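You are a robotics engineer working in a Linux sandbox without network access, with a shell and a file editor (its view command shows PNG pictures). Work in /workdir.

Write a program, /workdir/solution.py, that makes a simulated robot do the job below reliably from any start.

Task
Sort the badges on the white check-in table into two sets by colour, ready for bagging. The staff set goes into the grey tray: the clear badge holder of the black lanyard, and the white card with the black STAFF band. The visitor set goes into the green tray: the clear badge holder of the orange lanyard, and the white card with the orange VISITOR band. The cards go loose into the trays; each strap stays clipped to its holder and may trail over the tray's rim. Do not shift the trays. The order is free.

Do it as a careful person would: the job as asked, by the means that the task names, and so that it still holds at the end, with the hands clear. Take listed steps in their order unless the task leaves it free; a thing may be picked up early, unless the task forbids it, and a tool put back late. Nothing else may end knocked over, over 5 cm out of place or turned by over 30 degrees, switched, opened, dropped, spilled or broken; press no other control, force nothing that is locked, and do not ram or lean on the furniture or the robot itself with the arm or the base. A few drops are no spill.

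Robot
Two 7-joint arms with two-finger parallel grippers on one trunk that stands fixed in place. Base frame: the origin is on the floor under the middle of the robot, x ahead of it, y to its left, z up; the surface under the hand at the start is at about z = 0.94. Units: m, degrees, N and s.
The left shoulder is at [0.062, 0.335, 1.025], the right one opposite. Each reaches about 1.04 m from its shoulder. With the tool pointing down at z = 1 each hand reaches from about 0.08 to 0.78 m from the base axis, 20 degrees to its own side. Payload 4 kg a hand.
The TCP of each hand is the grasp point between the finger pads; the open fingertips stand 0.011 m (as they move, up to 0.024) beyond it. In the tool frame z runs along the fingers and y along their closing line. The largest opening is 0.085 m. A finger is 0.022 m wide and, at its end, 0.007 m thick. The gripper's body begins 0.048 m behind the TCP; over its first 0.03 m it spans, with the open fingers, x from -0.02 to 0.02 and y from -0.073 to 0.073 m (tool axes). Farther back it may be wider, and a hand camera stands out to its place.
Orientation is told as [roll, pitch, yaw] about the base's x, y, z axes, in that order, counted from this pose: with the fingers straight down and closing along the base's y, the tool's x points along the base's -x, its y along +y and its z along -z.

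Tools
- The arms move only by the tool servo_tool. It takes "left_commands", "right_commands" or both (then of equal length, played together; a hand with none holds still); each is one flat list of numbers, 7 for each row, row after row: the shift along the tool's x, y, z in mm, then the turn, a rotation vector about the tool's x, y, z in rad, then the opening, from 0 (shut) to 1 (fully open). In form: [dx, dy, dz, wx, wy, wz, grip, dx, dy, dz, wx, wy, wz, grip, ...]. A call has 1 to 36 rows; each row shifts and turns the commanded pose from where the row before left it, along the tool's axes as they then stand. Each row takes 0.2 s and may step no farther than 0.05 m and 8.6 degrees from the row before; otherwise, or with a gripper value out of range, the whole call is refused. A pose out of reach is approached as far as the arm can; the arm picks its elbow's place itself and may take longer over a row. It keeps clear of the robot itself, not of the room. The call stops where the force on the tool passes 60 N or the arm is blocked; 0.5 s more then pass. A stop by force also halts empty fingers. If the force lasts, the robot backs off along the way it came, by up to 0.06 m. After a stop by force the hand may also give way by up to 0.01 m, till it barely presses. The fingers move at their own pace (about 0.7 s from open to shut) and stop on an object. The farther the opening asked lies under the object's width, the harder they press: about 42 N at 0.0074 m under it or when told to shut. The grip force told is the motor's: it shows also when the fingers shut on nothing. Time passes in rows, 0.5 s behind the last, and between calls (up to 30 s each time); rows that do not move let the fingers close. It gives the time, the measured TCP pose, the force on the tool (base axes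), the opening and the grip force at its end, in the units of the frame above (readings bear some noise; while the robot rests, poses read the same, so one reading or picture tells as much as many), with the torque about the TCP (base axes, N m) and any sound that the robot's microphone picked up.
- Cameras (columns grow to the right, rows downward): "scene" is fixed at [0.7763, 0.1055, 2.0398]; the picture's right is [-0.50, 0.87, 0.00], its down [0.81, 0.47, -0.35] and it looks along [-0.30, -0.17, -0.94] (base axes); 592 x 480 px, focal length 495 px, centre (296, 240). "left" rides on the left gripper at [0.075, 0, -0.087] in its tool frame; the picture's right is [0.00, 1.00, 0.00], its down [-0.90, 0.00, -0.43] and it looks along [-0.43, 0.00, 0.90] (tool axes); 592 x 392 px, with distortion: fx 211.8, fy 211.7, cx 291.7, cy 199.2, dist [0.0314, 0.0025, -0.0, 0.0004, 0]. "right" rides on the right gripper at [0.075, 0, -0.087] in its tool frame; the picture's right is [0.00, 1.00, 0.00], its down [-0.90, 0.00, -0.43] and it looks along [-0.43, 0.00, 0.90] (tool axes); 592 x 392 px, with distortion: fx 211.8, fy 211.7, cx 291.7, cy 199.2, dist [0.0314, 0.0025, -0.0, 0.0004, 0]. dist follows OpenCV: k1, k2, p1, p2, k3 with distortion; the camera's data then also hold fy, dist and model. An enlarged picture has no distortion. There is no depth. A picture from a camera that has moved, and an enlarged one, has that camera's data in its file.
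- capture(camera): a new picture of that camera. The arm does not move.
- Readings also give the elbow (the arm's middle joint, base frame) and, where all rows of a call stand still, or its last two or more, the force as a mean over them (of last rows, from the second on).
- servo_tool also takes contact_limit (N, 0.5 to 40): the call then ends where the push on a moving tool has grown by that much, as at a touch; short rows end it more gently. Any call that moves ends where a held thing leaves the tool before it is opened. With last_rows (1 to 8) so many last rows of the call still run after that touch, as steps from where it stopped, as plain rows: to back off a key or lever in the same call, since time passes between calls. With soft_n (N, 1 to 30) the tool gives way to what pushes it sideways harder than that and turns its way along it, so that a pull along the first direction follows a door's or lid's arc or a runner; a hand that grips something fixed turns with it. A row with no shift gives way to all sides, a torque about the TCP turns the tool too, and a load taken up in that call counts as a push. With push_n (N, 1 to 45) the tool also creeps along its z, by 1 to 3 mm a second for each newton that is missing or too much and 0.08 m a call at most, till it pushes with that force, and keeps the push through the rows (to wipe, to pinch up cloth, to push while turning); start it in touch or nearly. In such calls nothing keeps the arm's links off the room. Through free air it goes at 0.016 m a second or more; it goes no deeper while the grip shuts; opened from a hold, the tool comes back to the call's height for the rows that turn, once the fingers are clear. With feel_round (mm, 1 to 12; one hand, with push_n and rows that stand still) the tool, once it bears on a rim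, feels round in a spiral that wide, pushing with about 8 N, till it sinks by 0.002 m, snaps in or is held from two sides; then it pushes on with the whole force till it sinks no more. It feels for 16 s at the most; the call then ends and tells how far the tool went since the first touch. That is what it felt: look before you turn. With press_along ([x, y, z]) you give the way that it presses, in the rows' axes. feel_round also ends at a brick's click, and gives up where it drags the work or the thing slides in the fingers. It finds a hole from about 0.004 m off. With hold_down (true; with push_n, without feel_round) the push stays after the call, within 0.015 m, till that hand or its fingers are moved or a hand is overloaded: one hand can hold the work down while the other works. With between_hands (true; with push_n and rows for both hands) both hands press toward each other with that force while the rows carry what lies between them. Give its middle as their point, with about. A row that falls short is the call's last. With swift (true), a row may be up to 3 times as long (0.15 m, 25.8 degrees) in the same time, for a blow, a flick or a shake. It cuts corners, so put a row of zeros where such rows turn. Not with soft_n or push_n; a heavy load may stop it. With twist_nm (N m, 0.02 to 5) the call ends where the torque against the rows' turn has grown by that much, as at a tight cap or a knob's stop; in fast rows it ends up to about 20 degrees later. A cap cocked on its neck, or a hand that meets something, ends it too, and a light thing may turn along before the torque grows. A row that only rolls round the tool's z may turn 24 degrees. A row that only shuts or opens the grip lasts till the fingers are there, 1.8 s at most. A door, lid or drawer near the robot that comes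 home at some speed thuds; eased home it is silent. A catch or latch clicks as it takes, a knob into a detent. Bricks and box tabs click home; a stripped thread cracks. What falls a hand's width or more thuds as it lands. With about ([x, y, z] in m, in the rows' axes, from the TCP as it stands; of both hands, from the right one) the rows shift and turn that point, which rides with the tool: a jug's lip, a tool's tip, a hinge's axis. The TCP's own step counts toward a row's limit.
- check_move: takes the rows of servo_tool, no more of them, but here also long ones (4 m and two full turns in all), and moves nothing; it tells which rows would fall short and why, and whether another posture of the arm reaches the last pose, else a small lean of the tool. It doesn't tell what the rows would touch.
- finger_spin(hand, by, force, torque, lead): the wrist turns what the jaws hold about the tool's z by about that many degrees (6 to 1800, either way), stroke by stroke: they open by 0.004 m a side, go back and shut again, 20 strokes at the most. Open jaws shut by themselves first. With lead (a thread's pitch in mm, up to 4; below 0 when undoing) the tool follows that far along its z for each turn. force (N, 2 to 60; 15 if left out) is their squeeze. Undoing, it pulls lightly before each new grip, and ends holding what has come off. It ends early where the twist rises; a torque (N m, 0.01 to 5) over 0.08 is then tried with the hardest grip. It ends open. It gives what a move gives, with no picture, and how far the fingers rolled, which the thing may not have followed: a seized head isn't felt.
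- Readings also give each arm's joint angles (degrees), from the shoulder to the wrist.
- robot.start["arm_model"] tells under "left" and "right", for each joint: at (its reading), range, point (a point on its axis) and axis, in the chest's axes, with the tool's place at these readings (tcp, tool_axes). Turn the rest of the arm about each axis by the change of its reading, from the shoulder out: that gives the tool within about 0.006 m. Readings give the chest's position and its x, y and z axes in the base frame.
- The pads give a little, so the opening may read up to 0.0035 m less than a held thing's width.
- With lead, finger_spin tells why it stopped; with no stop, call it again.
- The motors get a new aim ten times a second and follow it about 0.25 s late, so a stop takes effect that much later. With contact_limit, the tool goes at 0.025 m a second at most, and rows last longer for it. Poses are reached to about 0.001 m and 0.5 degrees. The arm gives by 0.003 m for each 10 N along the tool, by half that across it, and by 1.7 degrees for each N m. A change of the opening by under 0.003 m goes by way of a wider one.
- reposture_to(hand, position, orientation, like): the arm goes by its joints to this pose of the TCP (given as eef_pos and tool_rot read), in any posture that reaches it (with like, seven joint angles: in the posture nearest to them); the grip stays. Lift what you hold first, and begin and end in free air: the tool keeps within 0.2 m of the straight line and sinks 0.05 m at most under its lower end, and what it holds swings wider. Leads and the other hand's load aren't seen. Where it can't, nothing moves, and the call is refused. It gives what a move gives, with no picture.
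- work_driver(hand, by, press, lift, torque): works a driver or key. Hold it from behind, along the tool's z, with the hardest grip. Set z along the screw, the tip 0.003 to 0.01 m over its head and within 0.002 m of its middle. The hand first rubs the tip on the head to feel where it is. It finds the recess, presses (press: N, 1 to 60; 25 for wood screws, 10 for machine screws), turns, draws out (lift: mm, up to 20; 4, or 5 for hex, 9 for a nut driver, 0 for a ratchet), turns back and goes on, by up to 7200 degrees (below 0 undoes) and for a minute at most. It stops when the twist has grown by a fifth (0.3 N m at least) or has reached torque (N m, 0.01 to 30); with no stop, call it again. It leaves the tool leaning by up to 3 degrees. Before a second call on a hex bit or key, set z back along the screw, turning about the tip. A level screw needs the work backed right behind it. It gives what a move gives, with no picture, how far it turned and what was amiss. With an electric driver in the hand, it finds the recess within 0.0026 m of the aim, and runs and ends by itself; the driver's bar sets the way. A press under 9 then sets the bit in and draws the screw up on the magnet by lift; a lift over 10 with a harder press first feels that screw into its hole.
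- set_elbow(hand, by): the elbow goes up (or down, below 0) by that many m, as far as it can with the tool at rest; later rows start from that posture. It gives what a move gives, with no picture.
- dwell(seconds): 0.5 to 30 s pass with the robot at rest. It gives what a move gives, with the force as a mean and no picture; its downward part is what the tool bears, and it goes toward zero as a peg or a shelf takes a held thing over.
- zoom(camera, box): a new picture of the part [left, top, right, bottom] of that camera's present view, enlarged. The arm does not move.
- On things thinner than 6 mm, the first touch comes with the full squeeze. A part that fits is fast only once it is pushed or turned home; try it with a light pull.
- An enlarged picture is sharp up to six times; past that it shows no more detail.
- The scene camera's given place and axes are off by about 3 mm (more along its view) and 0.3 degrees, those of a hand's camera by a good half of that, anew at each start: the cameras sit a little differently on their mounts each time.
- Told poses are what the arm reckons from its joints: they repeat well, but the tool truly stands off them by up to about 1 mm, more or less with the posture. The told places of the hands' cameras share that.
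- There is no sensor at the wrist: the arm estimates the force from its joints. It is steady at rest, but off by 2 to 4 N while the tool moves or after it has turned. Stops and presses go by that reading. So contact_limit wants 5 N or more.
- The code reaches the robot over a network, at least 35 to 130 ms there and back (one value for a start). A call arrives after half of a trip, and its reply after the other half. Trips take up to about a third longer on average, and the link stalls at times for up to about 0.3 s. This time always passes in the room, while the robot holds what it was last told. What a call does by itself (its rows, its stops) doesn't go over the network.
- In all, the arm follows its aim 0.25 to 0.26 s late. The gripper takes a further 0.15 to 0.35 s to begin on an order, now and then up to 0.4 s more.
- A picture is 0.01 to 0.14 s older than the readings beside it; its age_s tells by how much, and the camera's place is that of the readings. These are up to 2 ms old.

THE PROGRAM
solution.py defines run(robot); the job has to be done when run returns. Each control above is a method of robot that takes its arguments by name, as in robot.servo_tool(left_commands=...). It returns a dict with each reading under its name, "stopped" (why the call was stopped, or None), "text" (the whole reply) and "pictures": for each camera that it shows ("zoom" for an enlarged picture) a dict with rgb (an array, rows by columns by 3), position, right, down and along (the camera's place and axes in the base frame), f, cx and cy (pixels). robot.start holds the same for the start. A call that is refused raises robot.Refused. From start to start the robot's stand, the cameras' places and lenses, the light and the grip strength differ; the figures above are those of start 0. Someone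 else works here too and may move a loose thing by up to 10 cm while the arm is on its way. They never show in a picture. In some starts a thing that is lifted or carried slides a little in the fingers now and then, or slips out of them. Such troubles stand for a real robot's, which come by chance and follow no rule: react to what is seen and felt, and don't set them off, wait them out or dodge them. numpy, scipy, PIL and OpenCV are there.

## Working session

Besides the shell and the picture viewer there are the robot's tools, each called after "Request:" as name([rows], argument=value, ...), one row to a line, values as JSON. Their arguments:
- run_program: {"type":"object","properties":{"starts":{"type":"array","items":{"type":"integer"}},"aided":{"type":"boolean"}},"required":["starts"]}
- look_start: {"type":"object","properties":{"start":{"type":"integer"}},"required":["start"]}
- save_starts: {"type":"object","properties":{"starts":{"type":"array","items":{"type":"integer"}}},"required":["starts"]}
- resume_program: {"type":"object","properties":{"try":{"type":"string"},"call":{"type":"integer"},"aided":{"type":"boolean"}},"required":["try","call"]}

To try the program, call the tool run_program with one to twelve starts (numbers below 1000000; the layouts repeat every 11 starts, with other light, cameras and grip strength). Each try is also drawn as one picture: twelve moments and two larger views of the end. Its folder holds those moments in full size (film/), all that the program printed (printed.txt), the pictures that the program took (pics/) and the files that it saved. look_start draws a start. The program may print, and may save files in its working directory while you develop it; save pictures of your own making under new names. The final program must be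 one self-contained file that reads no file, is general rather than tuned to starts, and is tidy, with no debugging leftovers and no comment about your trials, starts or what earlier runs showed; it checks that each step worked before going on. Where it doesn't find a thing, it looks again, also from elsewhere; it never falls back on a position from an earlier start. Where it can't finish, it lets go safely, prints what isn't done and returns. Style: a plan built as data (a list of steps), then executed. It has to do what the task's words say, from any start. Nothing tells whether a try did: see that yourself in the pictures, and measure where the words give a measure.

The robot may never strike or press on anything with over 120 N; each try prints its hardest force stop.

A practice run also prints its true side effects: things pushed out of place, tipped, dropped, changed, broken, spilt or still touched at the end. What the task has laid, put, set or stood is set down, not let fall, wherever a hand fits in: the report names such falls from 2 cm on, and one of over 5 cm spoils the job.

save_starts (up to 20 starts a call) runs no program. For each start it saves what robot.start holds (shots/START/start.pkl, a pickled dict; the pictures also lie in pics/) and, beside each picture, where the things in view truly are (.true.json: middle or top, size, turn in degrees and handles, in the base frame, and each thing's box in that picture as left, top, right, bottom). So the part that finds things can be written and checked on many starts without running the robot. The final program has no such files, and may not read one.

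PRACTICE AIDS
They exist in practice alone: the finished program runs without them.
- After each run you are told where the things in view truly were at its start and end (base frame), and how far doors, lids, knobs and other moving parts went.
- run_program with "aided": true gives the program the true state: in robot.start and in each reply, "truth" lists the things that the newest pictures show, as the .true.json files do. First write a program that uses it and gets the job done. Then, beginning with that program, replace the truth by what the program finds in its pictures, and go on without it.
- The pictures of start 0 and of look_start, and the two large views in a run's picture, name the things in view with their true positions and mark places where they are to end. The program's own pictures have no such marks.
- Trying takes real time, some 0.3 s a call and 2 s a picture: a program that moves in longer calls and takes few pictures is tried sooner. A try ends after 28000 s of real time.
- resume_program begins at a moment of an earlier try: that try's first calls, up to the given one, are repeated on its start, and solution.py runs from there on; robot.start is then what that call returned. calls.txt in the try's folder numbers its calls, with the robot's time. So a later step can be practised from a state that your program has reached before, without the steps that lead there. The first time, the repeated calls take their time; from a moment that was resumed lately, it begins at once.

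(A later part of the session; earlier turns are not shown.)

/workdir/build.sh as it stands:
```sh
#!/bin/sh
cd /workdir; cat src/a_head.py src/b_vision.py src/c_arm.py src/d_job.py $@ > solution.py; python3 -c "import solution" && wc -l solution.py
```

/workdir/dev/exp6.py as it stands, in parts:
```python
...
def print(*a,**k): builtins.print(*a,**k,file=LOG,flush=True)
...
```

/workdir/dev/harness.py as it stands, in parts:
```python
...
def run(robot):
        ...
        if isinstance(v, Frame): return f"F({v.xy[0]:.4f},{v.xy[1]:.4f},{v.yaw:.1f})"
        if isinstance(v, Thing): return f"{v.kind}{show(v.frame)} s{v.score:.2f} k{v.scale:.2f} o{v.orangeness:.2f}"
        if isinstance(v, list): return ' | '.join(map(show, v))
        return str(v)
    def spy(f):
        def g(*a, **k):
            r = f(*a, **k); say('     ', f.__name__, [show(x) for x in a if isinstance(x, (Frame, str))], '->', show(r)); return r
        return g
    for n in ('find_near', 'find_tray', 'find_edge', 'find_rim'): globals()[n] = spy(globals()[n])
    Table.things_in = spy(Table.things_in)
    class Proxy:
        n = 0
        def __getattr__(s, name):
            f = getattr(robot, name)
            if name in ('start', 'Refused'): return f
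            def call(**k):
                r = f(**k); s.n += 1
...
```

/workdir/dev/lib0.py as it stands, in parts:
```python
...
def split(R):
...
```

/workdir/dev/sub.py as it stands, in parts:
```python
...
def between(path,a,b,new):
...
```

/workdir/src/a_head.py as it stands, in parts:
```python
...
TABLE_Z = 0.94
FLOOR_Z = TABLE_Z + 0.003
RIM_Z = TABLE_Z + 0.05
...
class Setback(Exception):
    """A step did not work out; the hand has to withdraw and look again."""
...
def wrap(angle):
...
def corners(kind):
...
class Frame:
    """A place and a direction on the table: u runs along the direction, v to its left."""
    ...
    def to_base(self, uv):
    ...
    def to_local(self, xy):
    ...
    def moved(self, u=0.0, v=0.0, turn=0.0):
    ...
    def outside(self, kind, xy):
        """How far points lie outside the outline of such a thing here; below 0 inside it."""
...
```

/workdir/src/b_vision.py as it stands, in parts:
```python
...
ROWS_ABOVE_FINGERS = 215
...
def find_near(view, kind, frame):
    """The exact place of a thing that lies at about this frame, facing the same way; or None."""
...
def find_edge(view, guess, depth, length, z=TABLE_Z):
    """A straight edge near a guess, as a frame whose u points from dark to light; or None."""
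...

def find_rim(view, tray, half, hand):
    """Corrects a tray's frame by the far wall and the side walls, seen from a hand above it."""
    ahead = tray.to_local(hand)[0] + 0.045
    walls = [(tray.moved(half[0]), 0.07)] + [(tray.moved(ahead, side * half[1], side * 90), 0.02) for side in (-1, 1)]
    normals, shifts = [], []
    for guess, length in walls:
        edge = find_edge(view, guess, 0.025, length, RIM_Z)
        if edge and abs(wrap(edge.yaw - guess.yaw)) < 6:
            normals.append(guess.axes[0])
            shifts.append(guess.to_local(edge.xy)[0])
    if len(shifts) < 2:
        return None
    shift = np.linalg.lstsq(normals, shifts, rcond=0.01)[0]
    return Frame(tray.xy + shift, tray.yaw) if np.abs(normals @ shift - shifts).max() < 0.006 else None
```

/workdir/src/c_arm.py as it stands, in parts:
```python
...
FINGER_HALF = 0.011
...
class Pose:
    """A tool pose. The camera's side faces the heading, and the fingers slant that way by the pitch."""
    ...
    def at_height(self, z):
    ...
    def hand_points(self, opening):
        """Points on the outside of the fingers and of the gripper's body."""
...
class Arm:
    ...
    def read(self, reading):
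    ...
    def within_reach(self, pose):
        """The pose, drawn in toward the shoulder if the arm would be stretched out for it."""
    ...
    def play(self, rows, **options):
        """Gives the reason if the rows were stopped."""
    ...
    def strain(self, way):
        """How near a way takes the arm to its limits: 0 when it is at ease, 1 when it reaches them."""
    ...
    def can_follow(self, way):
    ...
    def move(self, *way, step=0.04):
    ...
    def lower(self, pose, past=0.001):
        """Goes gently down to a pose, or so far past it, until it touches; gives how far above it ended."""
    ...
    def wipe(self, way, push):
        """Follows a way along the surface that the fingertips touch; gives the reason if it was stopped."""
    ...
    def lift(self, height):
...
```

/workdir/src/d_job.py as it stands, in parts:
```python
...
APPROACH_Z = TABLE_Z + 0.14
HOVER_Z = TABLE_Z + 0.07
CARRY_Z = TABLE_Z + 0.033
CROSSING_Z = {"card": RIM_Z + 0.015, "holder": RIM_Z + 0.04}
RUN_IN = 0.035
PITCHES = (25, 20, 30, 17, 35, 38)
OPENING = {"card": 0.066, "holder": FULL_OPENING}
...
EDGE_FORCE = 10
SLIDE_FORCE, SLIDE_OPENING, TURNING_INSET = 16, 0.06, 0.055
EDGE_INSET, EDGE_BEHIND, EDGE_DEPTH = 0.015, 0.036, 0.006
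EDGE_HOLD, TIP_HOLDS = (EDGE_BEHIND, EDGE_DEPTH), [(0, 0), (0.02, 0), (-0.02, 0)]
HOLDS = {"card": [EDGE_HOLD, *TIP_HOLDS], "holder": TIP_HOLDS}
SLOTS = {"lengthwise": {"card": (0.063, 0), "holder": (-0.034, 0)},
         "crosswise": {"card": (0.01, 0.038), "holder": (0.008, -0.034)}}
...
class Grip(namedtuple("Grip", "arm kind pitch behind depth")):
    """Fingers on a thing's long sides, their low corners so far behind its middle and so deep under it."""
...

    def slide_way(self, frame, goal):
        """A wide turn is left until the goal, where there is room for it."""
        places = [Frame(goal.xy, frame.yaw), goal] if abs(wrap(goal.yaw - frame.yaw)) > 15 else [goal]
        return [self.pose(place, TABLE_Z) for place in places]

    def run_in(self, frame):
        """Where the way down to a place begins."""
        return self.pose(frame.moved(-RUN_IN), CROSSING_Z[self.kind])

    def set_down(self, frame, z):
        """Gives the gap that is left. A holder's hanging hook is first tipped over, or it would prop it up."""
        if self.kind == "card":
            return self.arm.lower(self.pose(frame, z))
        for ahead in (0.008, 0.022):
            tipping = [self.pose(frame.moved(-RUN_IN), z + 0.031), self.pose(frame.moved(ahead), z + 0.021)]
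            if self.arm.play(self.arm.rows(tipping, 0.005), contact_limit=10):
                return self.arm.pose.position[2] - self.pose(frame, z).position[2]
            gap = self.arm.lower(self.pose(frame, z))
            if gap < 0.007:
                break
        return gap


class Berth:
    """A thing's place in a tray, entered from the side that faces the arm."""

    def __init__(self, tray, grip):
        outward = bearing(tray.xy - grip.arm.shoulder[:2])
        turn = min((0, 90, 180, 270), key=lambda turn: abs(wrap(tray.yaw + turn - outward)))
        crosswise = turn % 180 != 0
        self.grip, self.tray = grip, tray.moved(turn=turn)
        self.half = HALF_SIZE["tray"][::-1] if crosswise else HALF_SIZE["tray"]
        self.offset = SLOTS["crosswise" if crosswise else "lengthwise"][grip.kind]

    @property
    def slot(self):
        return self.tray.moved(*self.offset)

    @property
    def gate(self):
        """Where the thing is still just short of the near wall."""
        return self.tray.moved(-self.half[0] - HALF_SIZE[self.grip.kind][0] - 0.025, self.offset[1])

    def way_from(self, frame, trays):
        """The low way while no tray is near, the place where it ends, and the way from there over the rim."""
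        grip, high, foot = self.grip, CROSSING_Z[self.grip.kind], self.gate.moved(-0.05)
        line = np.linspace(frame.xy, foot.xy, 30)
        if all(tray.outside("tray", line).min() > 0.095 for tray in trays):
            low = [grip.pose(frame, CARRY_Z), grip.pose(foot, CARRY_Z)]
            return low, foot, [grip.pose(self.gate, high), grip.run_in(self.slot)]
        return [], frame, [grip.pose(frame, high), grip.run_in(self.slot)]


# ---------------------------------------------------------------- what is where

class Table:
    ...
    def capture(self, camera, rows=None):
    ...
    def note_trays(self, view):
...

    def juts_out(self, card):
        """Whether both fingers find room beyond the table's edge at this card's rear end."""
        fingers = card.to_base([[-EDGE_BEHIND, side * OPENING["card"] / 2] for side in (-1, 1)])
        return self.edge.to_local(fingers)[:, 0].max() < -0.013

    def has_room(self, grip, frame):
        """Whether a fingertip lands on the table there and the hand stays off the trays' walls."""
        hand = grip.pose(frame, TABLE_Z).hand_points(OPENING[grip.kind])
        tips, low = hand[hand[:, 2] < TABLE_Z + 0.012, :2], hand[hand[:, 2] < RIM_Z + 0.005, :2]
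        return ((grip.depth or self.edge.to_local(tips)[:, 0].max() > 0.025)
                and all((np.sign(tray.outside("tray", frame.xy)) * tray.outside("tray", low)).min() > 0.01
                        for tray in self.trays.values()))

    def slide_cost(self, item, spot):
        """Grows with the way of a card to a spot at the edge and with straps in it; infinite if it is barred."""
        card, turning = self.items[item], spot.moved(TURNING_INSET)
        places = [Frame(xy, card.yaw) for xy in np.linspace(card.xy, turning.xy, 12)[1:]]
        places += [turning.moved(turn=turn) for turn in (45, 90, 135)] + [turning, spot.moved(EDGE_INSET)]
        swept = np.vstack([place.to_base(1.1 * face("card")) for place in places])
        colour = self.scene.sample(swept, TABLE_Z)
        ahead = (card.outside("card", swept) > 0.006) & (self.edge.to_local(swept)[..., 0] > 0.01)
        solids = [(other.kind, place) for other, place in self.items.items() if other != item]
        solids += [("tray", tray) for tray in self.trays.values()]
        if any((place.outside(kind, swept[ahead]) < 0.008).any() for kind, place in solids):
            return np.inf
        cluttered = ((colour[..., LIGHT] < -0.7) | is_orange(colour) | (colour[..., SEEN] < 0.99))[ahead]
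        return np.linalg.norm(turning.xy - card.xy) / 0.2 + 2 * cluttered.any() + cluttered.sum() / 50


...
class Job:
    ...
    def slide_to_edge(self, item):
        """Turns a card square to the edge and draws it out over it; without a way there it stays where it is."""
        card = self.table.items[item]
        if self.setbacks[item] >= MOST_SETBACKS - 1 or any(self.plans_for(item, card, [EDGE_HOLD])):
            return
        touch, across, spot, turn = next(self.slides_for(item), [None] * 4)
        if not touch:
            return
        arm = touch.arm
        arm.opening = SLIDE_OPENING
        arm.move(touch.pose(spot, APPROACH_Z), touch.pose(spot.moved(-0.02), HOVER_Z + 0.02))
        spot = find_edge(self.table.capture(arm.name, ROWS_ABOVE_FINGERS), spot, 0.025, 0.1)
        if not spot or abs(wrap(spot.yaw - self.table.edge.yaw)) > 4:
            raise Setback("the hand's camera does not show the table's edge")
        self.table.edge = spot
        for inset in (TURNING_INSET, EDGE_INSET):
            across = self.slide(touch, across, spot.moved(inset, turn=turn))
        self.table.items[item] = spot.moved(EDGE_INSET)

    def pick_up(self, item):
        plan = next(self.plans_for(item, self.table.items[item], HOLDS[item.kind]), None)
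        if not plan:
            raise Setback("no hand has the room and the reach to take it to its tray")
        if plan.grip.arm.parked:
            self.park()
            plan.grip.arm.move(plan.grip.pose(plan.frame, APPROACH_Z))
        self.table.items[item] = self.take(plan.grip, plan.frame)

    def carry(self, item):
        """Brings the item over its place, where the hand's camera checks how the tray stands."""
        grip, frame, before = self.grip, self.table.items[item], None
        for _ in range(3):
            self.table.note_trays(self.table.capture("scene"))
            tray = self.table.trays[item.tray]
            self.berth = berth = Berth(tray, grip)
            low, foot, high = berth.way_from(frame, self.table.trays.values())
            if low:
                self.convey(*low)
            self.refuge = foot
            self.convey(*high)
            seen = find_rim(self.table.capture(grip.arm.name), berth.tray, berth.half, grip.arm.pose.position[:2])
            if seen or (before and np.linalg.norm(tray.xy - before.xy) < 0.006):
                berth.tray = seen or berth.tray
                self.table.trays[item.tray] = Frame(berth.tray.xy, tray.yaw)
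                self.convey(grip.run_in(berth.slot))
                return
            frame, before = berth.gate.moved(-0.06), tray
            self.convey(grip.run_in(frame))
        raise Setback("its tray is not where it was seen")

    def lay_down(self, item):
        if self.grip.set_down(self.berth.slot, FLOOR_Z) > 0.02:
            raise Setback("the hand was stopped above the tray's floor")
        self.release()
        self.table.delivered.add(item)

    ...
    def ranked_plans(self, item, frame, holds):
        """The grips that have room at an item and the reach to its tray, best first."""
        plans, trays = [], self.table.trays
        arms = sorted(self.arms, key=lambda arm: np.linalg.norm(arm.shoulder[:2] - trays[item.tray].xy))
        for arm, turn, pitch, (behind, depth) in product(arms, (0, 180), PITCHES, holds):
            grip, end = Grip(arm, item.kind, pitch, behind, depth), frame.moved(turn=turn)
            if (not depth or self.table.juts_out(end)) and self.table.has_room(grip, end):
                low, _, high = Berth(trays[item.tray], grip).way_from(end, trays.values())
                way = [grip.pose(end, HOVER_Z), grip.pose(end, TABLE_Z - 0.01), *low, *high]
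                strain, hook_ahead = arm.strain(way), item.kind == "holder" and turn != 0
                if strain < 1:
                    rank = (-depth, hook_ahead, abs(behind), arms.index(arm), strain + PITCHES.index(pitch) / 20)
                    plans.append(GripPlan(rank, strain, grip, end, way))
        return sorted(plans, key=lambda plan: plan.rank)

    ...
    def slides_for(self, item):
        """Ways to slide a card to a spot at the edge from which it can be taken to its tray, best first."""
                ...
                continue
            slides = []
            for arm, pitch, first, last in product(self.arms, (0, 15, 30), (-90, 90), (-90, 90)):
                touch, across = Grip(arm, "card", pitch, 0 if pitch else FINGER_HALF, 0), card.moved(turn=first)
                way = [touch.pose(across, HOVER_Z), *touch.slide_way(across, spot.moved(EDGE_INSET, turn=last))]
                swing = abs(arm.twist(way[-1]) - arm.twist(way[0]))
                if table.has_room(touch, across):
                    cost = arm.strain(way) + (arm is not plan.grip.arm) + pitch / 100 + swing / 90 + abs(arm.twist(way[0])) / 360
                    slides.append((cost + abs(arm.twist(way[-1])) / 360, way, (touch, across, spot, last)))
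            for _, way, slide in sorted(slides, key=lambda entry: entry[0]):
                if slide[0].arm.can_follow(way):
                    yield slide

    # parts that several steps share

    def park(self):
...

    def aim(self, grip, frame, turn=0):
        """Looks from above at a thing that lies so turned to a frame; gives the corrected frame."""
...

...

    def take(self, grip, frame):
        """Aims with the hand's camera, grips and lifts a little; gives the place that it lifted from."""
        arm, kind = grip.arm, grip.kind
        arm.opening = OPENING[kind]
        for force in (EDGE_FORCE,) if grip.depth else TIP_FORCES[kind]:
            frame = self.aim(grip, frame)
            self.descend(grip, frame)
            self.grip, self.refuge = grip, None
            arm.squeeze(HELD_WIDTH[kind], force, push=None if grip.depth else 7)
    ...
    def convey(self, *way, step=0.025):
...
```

View /workdir/viz/s.png

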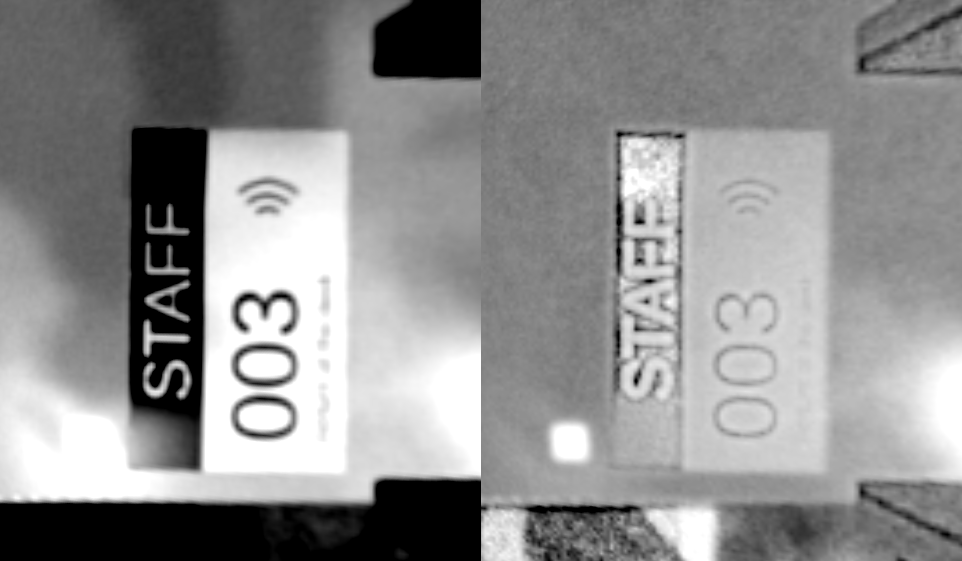

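```bash
cd /workdir && python3 - <<'EOF'
from dev.sub import sub, between
J = 'src/d_job.py'
sub(J, [("SLIDE_FORCE, SLIDE_OPENING, TURNING_INSET = 16, 0.06, 0.055\n", 'TURNING_INSET = 0.066\nTouch = namedtuple("Touch", "spread force ahead")\nWIDE_TOUCH, NARROW_TOUCH = Touch(0.06, 16, 0), Touch(0.02, 8, 0.015)\n')])
between(J, '    def slide_way', '    def run_in(self', '')
sub(J, [('class Berth:', '''class Stroke(namedtuple("Stroke", "grip touch turn start goal")):
    """Fingertips press on a card and slide it; the hand's heading is so turned from the card's."""

    def pose(self, card, z):
        return self.grip.pose(card.moved(turn=self.turn).moved(self.touch.ahead), z)

    @property
    def way(self):
        """A wide turn is left until the goal, where there is room for it."""
        wide = abs(wrap(self.goal.yaw - self.start.yaw)) > 15
        return [self.pose(card, TABLE_Z) for card in [Frame(self.goal.xy, self.start.yaw)] * wide + [self.goal]]


def strokes_to(spot, grip, card, flip):
    """A card is turned well inside the table, and no fingertip ever presses it beyond the edge."""
    strokes, turned = [], spot.moved(TURNING_INSET, turn=flip)
    if spot.to_local(card.to_base(corners("card")))[:, 0].min() < 0.01:
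        strokes.append(Stroke(grip, NARROW_TOUCH, spot.yaw - card.yaw, card, Frame(turned.xy, card.yaw)))
        card = strokes[-1].goal
    return strokes + [Stroke(grip, WIDE_TOUCH, 90, card, turned),
                      Stroke(grip, NARROW_TOUCH, flip, turned, spot.moved(EDGE_INSET, turn=flip))]


class Berth:''')])
between(J, '        touch, across, spot, turn = next(', '    def pick_up', '''        spot, grip, card, flip = next(self.slides_for(item), [None] * 4)
        if not spot:
            return
        grip.arm.opening = OPENING["card"]
        grip.arm.move(grip.pose(spot, APPROACH_Z), grip.pose(spot.moved(-0.02), HOVER_Z + 0.02))
        spot = find_edge(self.table.capture(grip.arm.name, ROWS_ABOVE_FINGERS), spot, 0.025, 0.1)
        if not spot or abs(wrap(spot.yaw - self.table.edge.yaw)) > 4:
            raise Setback("the hand's camera does not show the table's edge")
        self.table.edge = spot
        for stroke in strokes_to(spot, grip, card, flip):
            self.slide(stroke)
            self.table.items[item] = stroke.goal

''')
between(J, '            slides = []\n', '    # parts that several steps share', '''            slides = []
            for arm, pitch, turn, flip in product(self.arms, (0, 15, 30), (0, 180), (0, 180)):
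                slide = spot, Grip(arm, "card", pitch, 0 if pitch else FINGER_HALF, 0), card.moved(turn=turn), flip
                strokes = strokes_to(*slide)
                way = [pose for stroke in strokes for pose in (stroke.pose(stroke.start, HOVER_Z), *stroke.way)]
                if table.clear_of_trays(strokes[0].pose(strokes[0].start, TABLE_Z), "card"):
                    winding = np.abs(np.diff([0, *map(arm.twist, way)])).sum() / 360
                    slides.append((arm.strain(way) + (arm is not plan.grip.arm) + pitch / 100 + winding, way, slide))
            for _, way, slide in sorted(slides, key=lambda entry: entry[0]):
                if slide[1].arm.can_follow(way):
                    yield slide

''')
between(J, '    def aim(', '    def take(', '''    def aim(self, grip, pose_at, frame):
        """Looks at a thing from above, if need be again from higher up; gives its exact frame."""
        arm, hover = grip.arm, pose_at(frame, HOVER_Z)
        arm.opening = OPENING[grip.kind]
        for pose in (hover, arm.within_reach(Pose(hover.position + [0, 0, 0.04], hover.heading + 20, hover.pitch))):
            arm.move(pose)
            seen = find_near(self.table.capture(arm.name), grip.kind, frame)
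            if seen:
                return seen
        raise Setback("it is no longer where it was seen")

    def descend(self, grip, pose):
        """Lowers the fingers on to the table at a pose, or for a deep grip past its edge."""
        arm, z = grip.arm, pose.position[2]
        in_the_open = all(tray.outside("tray", pose.position[:2]) > 0.1 for tray in self.table.trays.values())
        arm.move(*(pose.at_height(z + rise) for rise in ((0.03, 0.01) if in_the_open else (0.07,))), step=0.015)
        gap = arm.lower(pose.at_height(z - grip.depth), past=0.001 if grip.depth else 0.012)
        if gap > (0.003 if grip.depth else 0.008):
            raise Setback("the fingers met something on their way down")

    def slide(self, stroke):
        arm, card = stroke.grip.arm, self.aim(stroke.grip, stroke.pose, stroke.start)
        arm.opening = stroke.touch.spread
        self.descend(stroke.grip, stroke.pose(card, TABLE_Z))
        stopped = arm.wipe(stroke._replace(start=card).way, stroke.touch.force)
        arm.lift(0.025)
        if stopped:
            raise Setback(stopped)

''')
sub(J, [("""            frame = self.aim(grip, frame)
            self.descend(grip, frame)
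""", """            frame = self.aim(grip, grip.pose, frame)
            self.descend(grip, grip.pose(frame, TABLE_Z))
"""), ("""        arm, kind = grip.arm, grip.kind
        arm.opening = OPENING[kind]
""", """        arm, kind = grip.arm, grip.kind
""")])
between(J, '    def has_room', '    def slide_cost', '''    def clear_of_trays(self, pose, kind):
        """Whether the low part of the open hand keeps to one side of every tray's walls."""
        hand = pose.hand_points(OPENING[kind])
        gaps = [tray.outside("tray", hand[hand[:, 2] < RIM_Z + 0.005, :2]) for tray in self.trays.values()]
        return all(gap.min() > 0.01 or gap.max() < -0.01 for gap in gaps)

    def has_room(self, grip, frame):
        """Whether the fingers land where this grip needs them and the hand stays off the trays."""
        tips = frame.to_base([[-grip.behind, side * OPENING[grip.kind] / 2] for side in (-1, 1)])
        inmost = self.edge.to_local(tips)[:, 0].max()
        return (inmost < -0.013 if grip.depth else inmost > 0.02) and self.clear_of_trays(grip.pose(frame, TABLE_Z), grip.kind)

''')
between(J, '    def juts_out', '    def clear_of_trays', '')
sub(J, [("if (not depth or self.table.juts_out(end)) and self.table.has_room(grip, end):", "if self.table.has_room(grip, end):")])

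between('src/b_vision.py', 'def find_rim', '', '''def find_walls(view, tray, half):
    """Corrects a tray's frame by its side walls and the foot of its near wall, seen from before that."""
    walls = [(tray.moved(0.025 - half[0], side * half[1], side * 90), RIM_Z) for side in (-1, 1)]
    walls += [(tray.moved(-half[0], side * (half[1] - 0.028), 180), TABLE_Z) for side in (-1, 1)]
    rows, shifts = [[0, 0, 0.02]], [0]
    for guess, z in walls:
        edge = find_edge(view, guess, 0.025, 0.018, z)
        if edge and abs(wrap(edge.yaw - guess.yaw)) < 6:
            rows.append([*guess.axes[0], guess.to_local(tray.xy)[1]])
            shifts.append(guess.to_local(edge.xy)[0])
    fit = np.linalg.lstsq(rows, shifts, rcond=None)[0]
    if len(rows) < 4 or np.abs(rows @ fit - shifts).max() > 0.006:
        return None
    return Frame(tray.xy + fit[:2], tray.yaw + np.degrees(fit[2]))


''')
between(J, '    def way_from', '# ---------------------------------------------------------------- what is where', '''    def way_from(self, frame, trays):
        """The way to the gate; it keeps low while no tray is near."""
        grip, high, foot = self.grip, CROSSING_Z[self.grip.kind], self.gate.moved(-0.05)
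        line = np.linspace(frame.xy, foot.xy, 30)
        if all(tray.outside("tray", line).min() > 0.095 for tray in trays):
            return [grip.pose(frame, CARRY_Z), grip.pose(foot, CARRY_Z), grip.pose(self.gate, high)]
        return [grip.pose(frame, high), grip.pose(self.gate, high)]


''')
sub(J, [("""                low, _, high = Berth(trays[item.tray], grip).way_from(end, trays.values())
                way = [grip.pose(end, HOVER_Z), grip.pose(end, TABLE_Z - 0.01), *low, *high]
""", """                berth = Berth(trays[item.tray], grip)
                way = [grip.pose(end, HOVER_Z), grip.pose(end, TABLE_Z - 0.01),
                       *berth.way_from(end, trays.values()), grip.run_in(berth.slot)]
""")])
between(J, '    def carry(', '    def lay_down', '''    def carry(self, item):
        """Brings the item over its place; just before the tray, the hand's camera checks how that stands."""
        grip, trays, before = self.grip, self.table.trays, None
        for _ in range(3):
            self.table.note_trays(self.table.capture("scene"))
            tray = trays[item.tray]
            self.berth = berth = Berth(tray, grip)
            self.convey(*berth.way_from(grip.held_at, trays.values()))
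            seen = find_walls(self.table.capture(grip.arm.name), berth.tray, berth.half)
            if seen or (before and np.linalg.norm(tray.xy - before.xy) < 0.006):
                berth.tray = seen or berth.tray
                trays[item.tray] = Frame(berth.tray.xy, tray.yaw)
                self.convey(grip.run_in(berth.slot))
                return
            before = tray
        raise Setback("its tray is not where it was seen")

''')
sub(J, [("self.grip, self.refuge = grip, None", "self.grip, self.refuge = grip, frame")])
sub('dev/harness.py', [("'find_rim'", "'find_walls'")])
EOF
cat > dev/x7.py <<'EOF'


def run(robot):
    L, R = Arm(robot, 'left'), Arm(robot, 'right')
    L.opening = 0.0695
    p = L.pose
    def at(u, h, v=0): return Pose(p.position + np.array([u, v, FLOOR_Z + h - 1.03]), p.heading, p.pitch)
    R.move(Pose([0.5, -0.2, 1.15], 90, 40), Pose([0.6, -0.04, 1.05], 90, 75))
    def look():
        r = robot.zoom(camera='right', box=[196, 60, 396, 200])
        print(np.round(L.pose.position, 3), L.read('width'), L.read('contact_force'), [(t['name'][:6], t['centre'], t.get('tilt')) for t in r['truth'] if t['centre'][1] > 0.1 and 'card' not in t['name'] and 'sign' not in t['name']])
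    for u, h in ((0, 0.055), (0, 0.031), (0.02, 0.026), (0.043, 0.021), (0.038, 0.012), (0.035, 0.002)):
        L.play(L.rows([at(u, h)], 0.005), contact_limit=10); look()
EOF
./build.sh dev/x7.py
```

```text
1046 solution.py
```

Request:
resume_program(try="018_start28", call=164, aided=true)

```text
start 28: the program ran to its end; ended at 282 s after 13 calls; force stops 0; side effects: lanyard orange holder is still touched; picture: runs/021_start28/film.png
truly, at the start (base frame, m): long black lanyard's badge holder middle [0.476, -0.29, 0.942], turned -81.0 degrees; packed tray middle [0.77, -0.17, 0.965], turned 0.0 degrees; orange lanyard's badge holder middle [0.235, -0.03, 0.942], turned -180.0 degrees; returns tray middle [0.68, 0.17, 0.965], turned -90.0 degrees; access card middle [0.29, 0.1, 0.94], turned -90.0 degrees; access card middle [0.29, 0.22, 0.94], turned -90.0 degrees; orange lanyard middle [0.288, -0.139, 0.945], its own corners [[0.291, -0.094, 0.941], [0.31, -0.088, 0.943], [0.292, -0.094, 0.943], [0.31, -0.087, 0.941]], 76% lying open; tape crimp middle [0.296, -0.076, 0.943], turned to 8.8 degrees (shut -170.0, open 170.0); swivel ring middle [0.289, -0.058, 0.944], turned to -0.0 degrees (shut 0.0, open 360.0); tape crimp middle [0.469, -0.197, 0.942], turned to -5.9 degrees (shut -170.0, open 170.0); swivel ring middle [0.469, -0.216, 0.943], turned to -0.0 degrees (shut 0.0, open 360.0); snap hook middle [0.283, -0.038, 0.943], turned to -71.0 degrees (shut -76.0, open 75.0); snap hook middle [0.469, -0.237, 0.943], turned to -9.3 degrees (shut -75.0, open 75.0); long black lanyard middle [0.576, -0.088, 0.943], its own corners [[0.479, -0.181, 0.941], [0.479, -0.181, 0.943], [0.459, -0.181, 0.943], [0.459, -0.181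, 0.941]], 61% lying open
truly, at the end (base frame, m): long black lanyard's badge holder middle [0.78, -0.202, 0.945], turned -1.0 degrees; packed tray middle [0.77, -0.17, 0.965], turned 0.0 degrees; orange lanyard's badge holder middle [0.659, 0.175, 0.945], turned 1.0 degrees; returns tray middle [0.68, 0.17, 0.965], turned -90.0 degrees; access card middle [0.774, -0.132, 0.943], turned -2.0 degrees; access card middle [0.738, 0.173, 0.944], turned 179.0 degrees; snap hook middle [0.606, 0.172, 0.946], turned to 9.6 degrees (shut -76.0, open 75.0); swivel ring middle [0.585, 0.168, 0.946], turned to 179.9 degrees (shut 0.0, open 360.0); tape crimp middle [0.569, 0.165, 0.954], turned to 38.2 degrees (shut -170.0, open 170.0); long black lanyard middle [0.635, -0.103, 0.955], its own corners [[0.683, -0.201, 0.97], [0.684, -0.2, 0.971], [0.687, -0.22, 0.971], [0.686, -0.22, 0.97]], 73% lying open; orange lanyard middle [0.465, 0.09, 0.956], its own corners [[0.56, 0.153, 0.965], [0.555, 0.173, 0.964], [0.559, 0.153, 0.964], [0.556, 0.173, 0.965]], 67% lying open; tape crimp middle [0.693, -0.209, 0.957], turned to -63.3 degrees (shut -170.0, open 170.0); swivel ring middle [0.706, -0.207, 0.946], turned to -0.0 degrees (shut 0.0, open 360.0); snap hook middle [0.727, -0.203, 0.946], turned to 10.8 degrees (shut -75.0, open 75.0); check-in sign middle [0.67, 0.497, 0.961], turned -88.0 degrees
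truly, parts that move: tape crimp turns from -170 (shut) to 170 (open) degrees: 8.8 at the start, 8.8 to 8.8 on the way, 8.8 at the end; swivel ring turns from 0 (shut) to 360 (open) degrees: -0 at the start, -0 to -0 on the way, -0 at the end; tape crimp turns from -170 (shut) to 170 (open) degrees: -5.9 at the start, -5.9 to -5.9 on the way, -5.9 at the end; swivel ring turns from 0 (shut) to 360 (open) degrees: -0 at the start, -0 to -0 on the way, -0 at the end; snap hook turns from -76 (shut) to 75 (open) degrees: -71 at the start, -71 to -71 on the way, -71 at the end; snap hook turns from -75 (shut) to 75 (open) degrees: -9.3 at the start, -9.3 to -9.3 on the way, -9.3 at the end; snap hook turns from -76 (shut) to 75 (open) degrees: -71 at the start, -75.9 to -69.6 on the way, -75.9 at the end; swivel ring turns from 0 (shut) to 360 (open) degrees: -0 at the start, -26 to 18 on the way, 18 at the end
[0.604 0.169 1.017] 0.0718 [-0.1, 0.8, 1.5] [('orange', [0.602, 0.169, 1.001], 0), ('return', [0.68, 0.17, 0.965], 0), ('snap h', [0.561, 0.17, 0.994], None), ('swivel', [0.57, 0.17, 0.975], None), ('tape c', [0.564, 0.17, 0.979], None)]
[0.604 0.168 0.993] 0.0718 [1.0, 0.7, 2.0] [('orange', [0.602, 0.168, 0.976], 18), ('return', [0.68, 0.17, 0.965], 0), ('snap h', [0.561, 0.169, 0.983], None), ('swivel', [0.567, 0.169, 0.963], None), ('tape c', [0.562, 0.169, 0.968], None)]
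[0.624 0.17  0.988] 0.0718 [-2.1, -1.3, -1.0] [('orange', [0.622, 0.17, 0.971], 18), ('return', [0.68, 0.17, 0.966], 0), ('snap h', [0.577, 0.17, 0.978], None), ('swivel', [0.571, 0.17, 0.957], None), ('tape c', [0.565, 0.17, 0.964], None)]
[0.646 0.168 0.982] 0.0684 [0.1, 1.9, 1.1] [('orange', [0.659, 0.174, 0.945], 1), ('return', [0.68, 0.17, 0.966], 0), ('snap h', [0.605, 0.172, 0.946], None), ('swivel', [0.585, 0.168, 0.947], None), ('tape c', [0.569, 0.165, 0.956], None)]
[0.646 0.168 0.982] 0.0684 [-0.9, -2.4, -3.9] [('orange', [0.66, 0.174, 0.946], 1), ('return', [0.68, 0.17, 0.966], 0), ('snap h', [0.607, 0.172, 0.946], None), ('swivel', [0.586, 0.168, 0.946], None), ('tape c', [0.57, 0.165, 0.955], None)]
[0.639 0.17  0.965] 0.0695 [4.6, -0.8, 7.5] [('orange', [0.659, 0.175, 0.945], 1), ('return', [0.68, 0.17, 0.965], 0), ('snap h', [0.606, 0.172, 0.946], None), ('swivel', [0.585, 0.168, 0.946], None), ('tape c', [0.569, 0.165, 0.954], None)]
```

```bash
cd /workdir && python3 dev/sheet.py 2 1.0 $(ls runs/021_start28/pics/*_zoom.png | head -4) && python3 -c "
import cv2,numpy as np
a=cv2.imread('viz/s.png'); cv2.imwrite('viz/s.png',(255*(a/255)**0.6).astype(np.uint8))"
```

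```text
(no output)
```

View /workdir/viz/s.png

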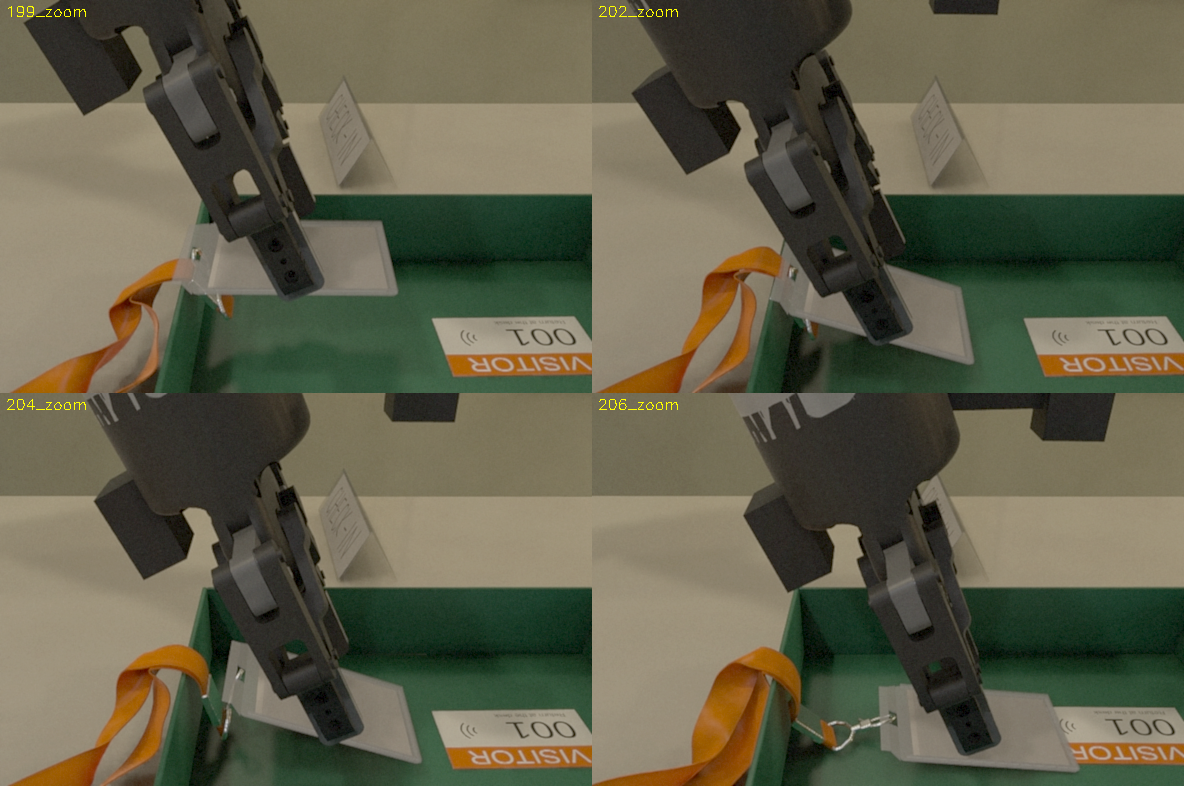

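```bash
cd /workdir && python3 - <<'EOF'
from dev.sub import sub, between
J = 'src/d_job.py'
sub(J, [("RUN_IN = 0.035", "RUN_IN = 0.03"), ("for ahead in (0.008, 0.022):", "for ahead in (0.013, 0.025):"),
('{"card": (0.063, 0), "holder": (-0.034, 0)}', '{"card": (0.069, 0), "holder": (-0.031, 0)}')])
EOF
./build.sh dev/harness.py
cat > dev/sum.py <<'EOF'
import sys, re, glob
for d in sorted(glob.glob(f'/workdir/runs/{sys.argv[1]}_*'), key=lambda d: int(d.split('start')[-1])):
    L = open(d + '/log.txt').read().splitlines()
    walls = [l.split('-> ')[1] for l in L if 'find_walls' in l]
    miss = sum('find_near' in l and l.endswith('None') for l in L)
    edge_miss = sum('find_edge' in l and l.endswith('None') for l in L)
    lost = [l.split()[0] + ':' + l.split()[1] for l in L if 'left the tool' in l and 'glide' not in l]
    sweeps = sum('survey>move' in l for l in L)
    tips = sum(bool(re.search(r'>set_down [lr] ', l)) for l in L)
    j4 = min(int(m.group(1).split(',')[3]) for l in L for m in [re.search(r' q\[([^\]]*)\]', l)] if m)
    print(d.split('_')[-1], ' '.join(walls), '| miss', miss, 'edge_miss', edge_miss, 'sweeps', sweeps, 'tips', tips, 'j4', j4, lost, L[-1][:9])
EOF
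```

```text
1069 solution.py
```

Request:
run_program(starts=[28,30,33,35], aided=true)

```text
start 28: the program ran to its end; ended at 305 s after 178 calls; force stops 0; side effects: none; picture: runs/022_start28/film.png
truly, at the start (base frame, m): long black lanyard's badge holder middle [0.476, -0.29, 0.942], turned -81.0 degrees; packed tray middle [0.77, -0.17, 0.965], turned 0.0 degrees; orange lanyard's badge holder middle [0.235, -0.03, 0.942], turned -180.0 degrees; returns tray middle [0.68, 0.17, 0.965], turned -90.0 degrees; access card middle [0.29, 0.1, 0.94], turned -90.0 degrees; access card middle [0.29, 0.22, 0.94], turned -90.0 degrees; orange lanyard middle [0.288, -0.139, 0.945], its own corners [[0.291, -0.094, 0.941], [0.31, -0.088, 0.943], [0.292, -0.094, 0.943], [0.31, -0.087, 0.941]], 76% lying open; tape crimp middle [0.296, -0.076, 0.943], turned to 8.8 degrees (shut -170.0, open 170.0); swivel ring middle [0.289, -0.058, 0.944], turned to -0.0 degrees (shut 0.0, open 360.0); tape crimp middle [0.469, -0.197, 0.942], turned to -5.9 degrees (shut -170.0, open 170.0); swivel ring middle [0.469, -0.216, 0.943], turned to -0.0 degrees (shut 0.0, open 360.0); snap hook middle [0.283, -0.038, 0.943], turned to -71.0 degrees (shut -76.0, open 75.0); snap hook middle [0.469, -0.237, 0.943], turned to -9.3 degrees (shut -75.0, open 75.0); long black lanyard middle [0.576, -0.088, 0.943], its own corners [[0.479, -0.181, 0.941], [0.479, -0.181, 0.943], [0.459, -0.181, 0.943], [0.459, -0.181, 0.941]], 61% lying open
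truly, at the end (base frame, m): long black lanyard's badge holder middle [0.78, -0.203, 0.945], turned 0.0 degrees; packed tray middle [0.768, -0.17, 0.965], turned 0.0 degrees; orange lanyard's badge holder middle [0.649, 0.172, 0.945], turned 1.0 degrees; returns tray middle [0.681, 0.171, 0.966], turned -90.0 degrees; access card middle [0.781, -0.132, 0.943], turned -3.0 degrees; access card middle [0.749, 0.173, 0.944], turned -179.0 degrees; check-in sign middle [0.67, 0.497, 0.961], turned -88.0 degrees
truly, parts that move: tape crimp turns from -170 (shut) to 170 (open) degrees: 8.8 at the start, 8.8 to 8.8 on the way, 8.8 at the end; swivel ring turns from 0 (shut) to 360 (open) degrees: -0 at the start, -0 to -0 on the way, -0 at the end; tape crimp turns from -170 (shut) to 170 (open) degrees: -5.9 at the start, -5.9 to -5.4 on the way, -5.4 at the end; swivel ring turns from 0 (shut) to 360 (open) degrees: -0 at the start, -0 to -0 on the way, -0 at the end; snap hook turns from -76 (shut) to 75 (open) degrees: -71 at the start, -71 to -71 on the way, -71 at the end; snap hook turns from -75 (shut) to 75 (open) degrees: -9.3 at the start, -9.3 to -9.3 on the way, -9.3 at the end; snap hook turns from -76 (shut) to 75 (open) degrees: -71 at the start, -75.9 to -70.7 on the way, -75.9 at the end; snap hook turns from -75 (shut) to 75 (open) degrees: -9.3 at the start, -9.3 to 38.8 on the way, 12.1 at the end

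start 30: the program ran to its end; ended at 299 s after 173 calls; force stops 0; side effects: none; picture: runs/022_start30/film.png
truly, at the start (base frame, m): long black lanyard's badge holder middle [0.575, -0.24, 0.942], turned -81.0 degrees; packed tray middle [0.87, -0.12, 0.965], turned 0.0 degrees; orange lanyard's badge holder middle [0.335, 0.02, 0.942], turned -180.0 degrees; returns tray middle [0.78, 0.22, 0.965], turned -90.0 degrees; access card middle [0.39, 0.15, 0.94], turned -90.0 degrees; access card middle [0.39, 0.27, 0.94], turned -90.0 degrees; orange lanyard middle [0.388, -0.089, 0.945], its own corners [[0.391, -0.044, 0.941], [0.41, -0.038, 0.943], [0.392, -0.044, 0.943], [0.41, -0.038, 0.941]], 76% lying open; tape crimp middle [0.396, -0.026, 0.943], turned to 8.8 degrees (shut -170.0, open 170.0); swivel ring middle [0.389, -0.008, 0.944], turned to -0.0 degrees (shut 0.0, open 360.0); snap hook middle [0.383, 0.012, 0.943], turned to -71.0 degrees (shut -76.0, open 75.0); tape crimp middle [0.569, -0.147, 0.942], turned to -5.9 degrees (shut -170.0, open 170.0); swivel ring middle [0.569, -0.166, 0.943], turned to -0.0 degrees (shut 0.0, open 360.0); snap hook middle [0.568, -0.187, 0.943], turned to -9.3 degrees (shut -75.0, open 75.0); long black lanyard middle [0.676, -0.038, 0.943], its own corners [[0.579, -0.131, 0.941], [0.579, -0.131, 0.943], [0.559, -0.131, 0.943], [0.559, -0.131, 0.941]], 61% lying open
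truly, at the end (base frame, m): long black lanyard's badge holder middle [0.882, -0.152, 0.945], turned 0.0 degrees; packed tray middle [0.868, -0.12, 0.965], turned 0.0 degrees; orange lanyard's badge holder middle [0.762, 0.221, 0.945], turned 1.0 degrees; returns tray middle [0.781, 0.22, 0.965], turned -90.0 degrees; access card middle [0.879, -0.072, 0.943], turned -3.0 degrees; access card middle [0.856, 0.201, 0.944], turned 171.0 degrees
truly, parts that move: tape crimp turns from -170 (shut) to 170 (open) degrees: 8.8 at the start, 8.8 to 8.8 on the way, 8.8 at the end; swivel ring turns from 0 (shut) to 360 (open) degrees: -0 at the start, -0 to -0 on the way, -0 at the end; snap hook turns from -76 (shut) to 75 (open) degrees: -71 at the start, -71 to -71 on the way, -71 at the end; tape crimp turns from -170 (shut) to 170 (open) degrees: -5.9 at the start, -5.9 to -5.3 on the way, -5.3 at the end; swivel ring turns from 0 (shut) to 360 (open) degrees: -0 at the start, -0 to -0 on the way, -0 at the end; snap hook turns from -75 (shut) to 75 (open) degrees: -9.3 at the start, -9.3 to -9.3 on the way, -9.3 at the end; snap hook turns from -76 (shut) to 75 (open) degrees: -71 at the start, -75.9 to -71 on the way, -75.9 at the end; tape crimp turns from -170 (shut) to 170 (open) degrees: -5.9 at the start, -61.8 to 30 on the way, 30 at the end

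start 33: the program ran to its end; ended at 302 s after 173 calls; force stops 0; side effects: none; picture: runs/022_start33/film.png
truly, at the start (base frame, m): long black lanyard's badge holder middle [0.476, -0.29, 0.942], turned -81.0 degrees; packed tray middle [0.77, -0.17, 0.965], turned 0.0 degrees; orange lanyard's badge holder middle [0.235, -0.03, 0.942], turned -180.0 degrees; returns tray middle [0.68, 0.17, 0.965], turned -90.0 degrees; access card middle [0.29, 0.1, 0.94], turned -90.0 degrees; access card middle [0.29, 0.22, 0.94], turned -90.0 degrees; orange lanyard middle [0.288, -0.139, 0.945], its own corners [[0.291, -0.094, 0.941], [0.31, -0.088, 0.943], [0.292, -0.094, 0.943], [0.31, -0.087, 0.941]], 76% lying open; tape crimp middle [0.296, -0.076, 0.943], turned to 8.8 degrees (shut -170.0, open 170.0); swivel ring middle [0.289, -0.058, 0.944], turned to -0.0 degrees (shut 0.0, open 360.0); snap hook middle [0.283, -0.038, 0.943], turned to -71.0 degrees (shut -76.0, open 75.0); tape crimp middle [0.469, -0.197, 0.942], turned to -5.9 degrees (shut -170.0, open 170.0); swivel ring middle [0.469, -0.216, 0.943], turned to -0.0 degrees (shut 0.0, open 360.0); snap hook middle [0.469, -0.237, 0.943], turned to -9.3 degrees (shut -75.0, open 75.0); long black lanyard middle [0.576, -0.088, 0.943], its own corners [[0.479, -0.181, 0.941], [0.479, -0.181, 0.943], [0.459, -0.181, 0.943], [0.459, -0.181, 0.941]], 61% lying open
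truly, at the end (base frame, m): long black lanyard's badge holder middle [0.79, -0.204, 0.945], turned 0.0 degrees; packed tray middle [0.77, -0.17, 0.965], turned 0.0 degrees; orange lanyard's badge holder middle [0.651, 0.168, 0.945], turned -2.0 degrees; returns tray middle [0.681, 0.17, 0.965], turned -90.0 degrees; access card middle [0.779, -0.131, 0.943], turned -1.0 degrees; access card middle [0.752, 0.171, 0.944], turned -178.0 degrees; check-in sign middle [0.67, 0.497, 0.961], turned -88.0 degrees
truly, parts that move: tape crimp turns from -170 (shut) to 170 (open) degrees: 8.8 at the start, 8.8 to 8.8 on the way, 8.8 at the end; swivel ring turns from 0 (shut) to 360 (open) degrees: -0 at the start, -0 to -0 on the way, -0 at the end; snap hook turns from -76 (shut) to 75 (open) degrees: -71 at the start, -71 to -71 on the way, -71 at the end; tape crimp turns from -170 (shut) to 170 (open) degrees: -5.9 at the start, -5.9 to -5.9 on the way, -5.9 at the end; swivel ring turns from 0 (shut) to 360 (open) degrees: -0 at the start, -0 to -0 on the way, -0 at the end; snap hook turns from -75 (shut) to 75 (open) degrees: -9.3 at the start, -9.3 to -9.3 on the way, -9.3 at the end; snap hook turns from -76 (shut) to 75 (open) degrees: -71 at the start, -75.9 to -69.6 on the way, -75.9 at the end; tape crimp turns from -170 (shut) to 170 (open) degrees: -5.9 at the start, -63.2 to 30 on the way, 30 at the end

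start 35: the program ran to its end; ended at 294 s after 178 calls; force stops 0; side effects: none; picture: runs/022_start35/film.png
truly, at the start (base frame, m): long black lanyard's badge holder middle [0.576, -0.24, 0.942], turned -81.0 degrees; packed tray middle [0.87, -0.12, 0.965], turned 0.0 degrees; orange lanyard's badge holder middle [0.335, 0.02, 0.942], turned -180.0 degrees; returns tray middle [0.78, 0.22, 0.965], turned -90.0 degrees; access card middle [0.39, 0.15, 0.94], turned -90.0 degrees; access card middle [0.39, 0.27, 0.94], turned -90.0 degrees; snap hook middle [0.383, 0.012, 0.943], turned to -71.0 degrees (shut -76.0, open 75.0); swivel ring middle [0.389, -0.008, 0.944], turned to -0.0 degrees (shut 0.0, open 360.0); tape crimp middle [0.396, -0.026, 0.943], turned to 8.8 degrees (shut -170.0, open 170.0); orange lanyard middle [0.388, -0.089, 0.945], its own corners [[0.391, -0.044, 0.941], [0.41, -0.038, 0.943], [0.392, -0.044, 0.943], [0.41, -0.037, 0.941]], 76% lying open; long black lanyard middle [0.676, -0.038, 0.943], its own corners [[0.579, -0.131, 0.941], [0.579, -0.131, 0.943], [0.559, -0.131, 0.943], [0.559, -0.131, 0.941]], 61% lying open
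truly, at the end (base frame, m): long black lanyard's badge holder middle [0.88, -0.153, 0.945], turned -1.0 degrees; packed tray middle [0.87, -0.12, 0.965], turned 0.0 degrees; orange lanyard's badge holder middle [0.75, 0.221, 0.945], turned 2.0 degrees; returns tray middle [0.781, 0.22, 0.965], turned -90.0 degrees; access card middle [0.88, -0.08, 0.943], turned 0.0 degrees; access card middle [0.847, 0.228, 0.944], turned -178.0 degrees
truly, parts that move: snap hook turns from -76 (shut) to 75 (open) degrees: -71 at the start, -75.6 to -71 on the way, -75.6 at the end; swivel ring turns from 0 (shut) to 360 (open) degrees: -0 at the start, -56.2 to 0.1 on the way, 0 at the end; tape crimp turns from -170 (shut) to 170 (open) degrees: 8.8 at the start, -78.5 to 27.9 on the way, 27.9 at the end; tape crimp turns from -170 (shut) to 170 (open) degrees: 8.8 at the start, 8.8 to 8.8 on the way, 8.8 at the end; tape crimp turns from -170 (shut) to 170 (open) degrees: -5.9 at the start, -5.9 to -5.9 on the way, -5.9 at the end; swivel ring turns from 0 (shut) to 360 (open) degrees: -0 at the start, -0 to -0 on the way, -0 at the end; swivel ring turns from 0 (shut) to 360 (open) degrees: -0 at the start, -0 to -0 on the way, -0 at the end; snap hook turns from -76 (shut) to 75 (open) degrees: -71 at the start, -71 to -71 on the way, -71 at the end
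```

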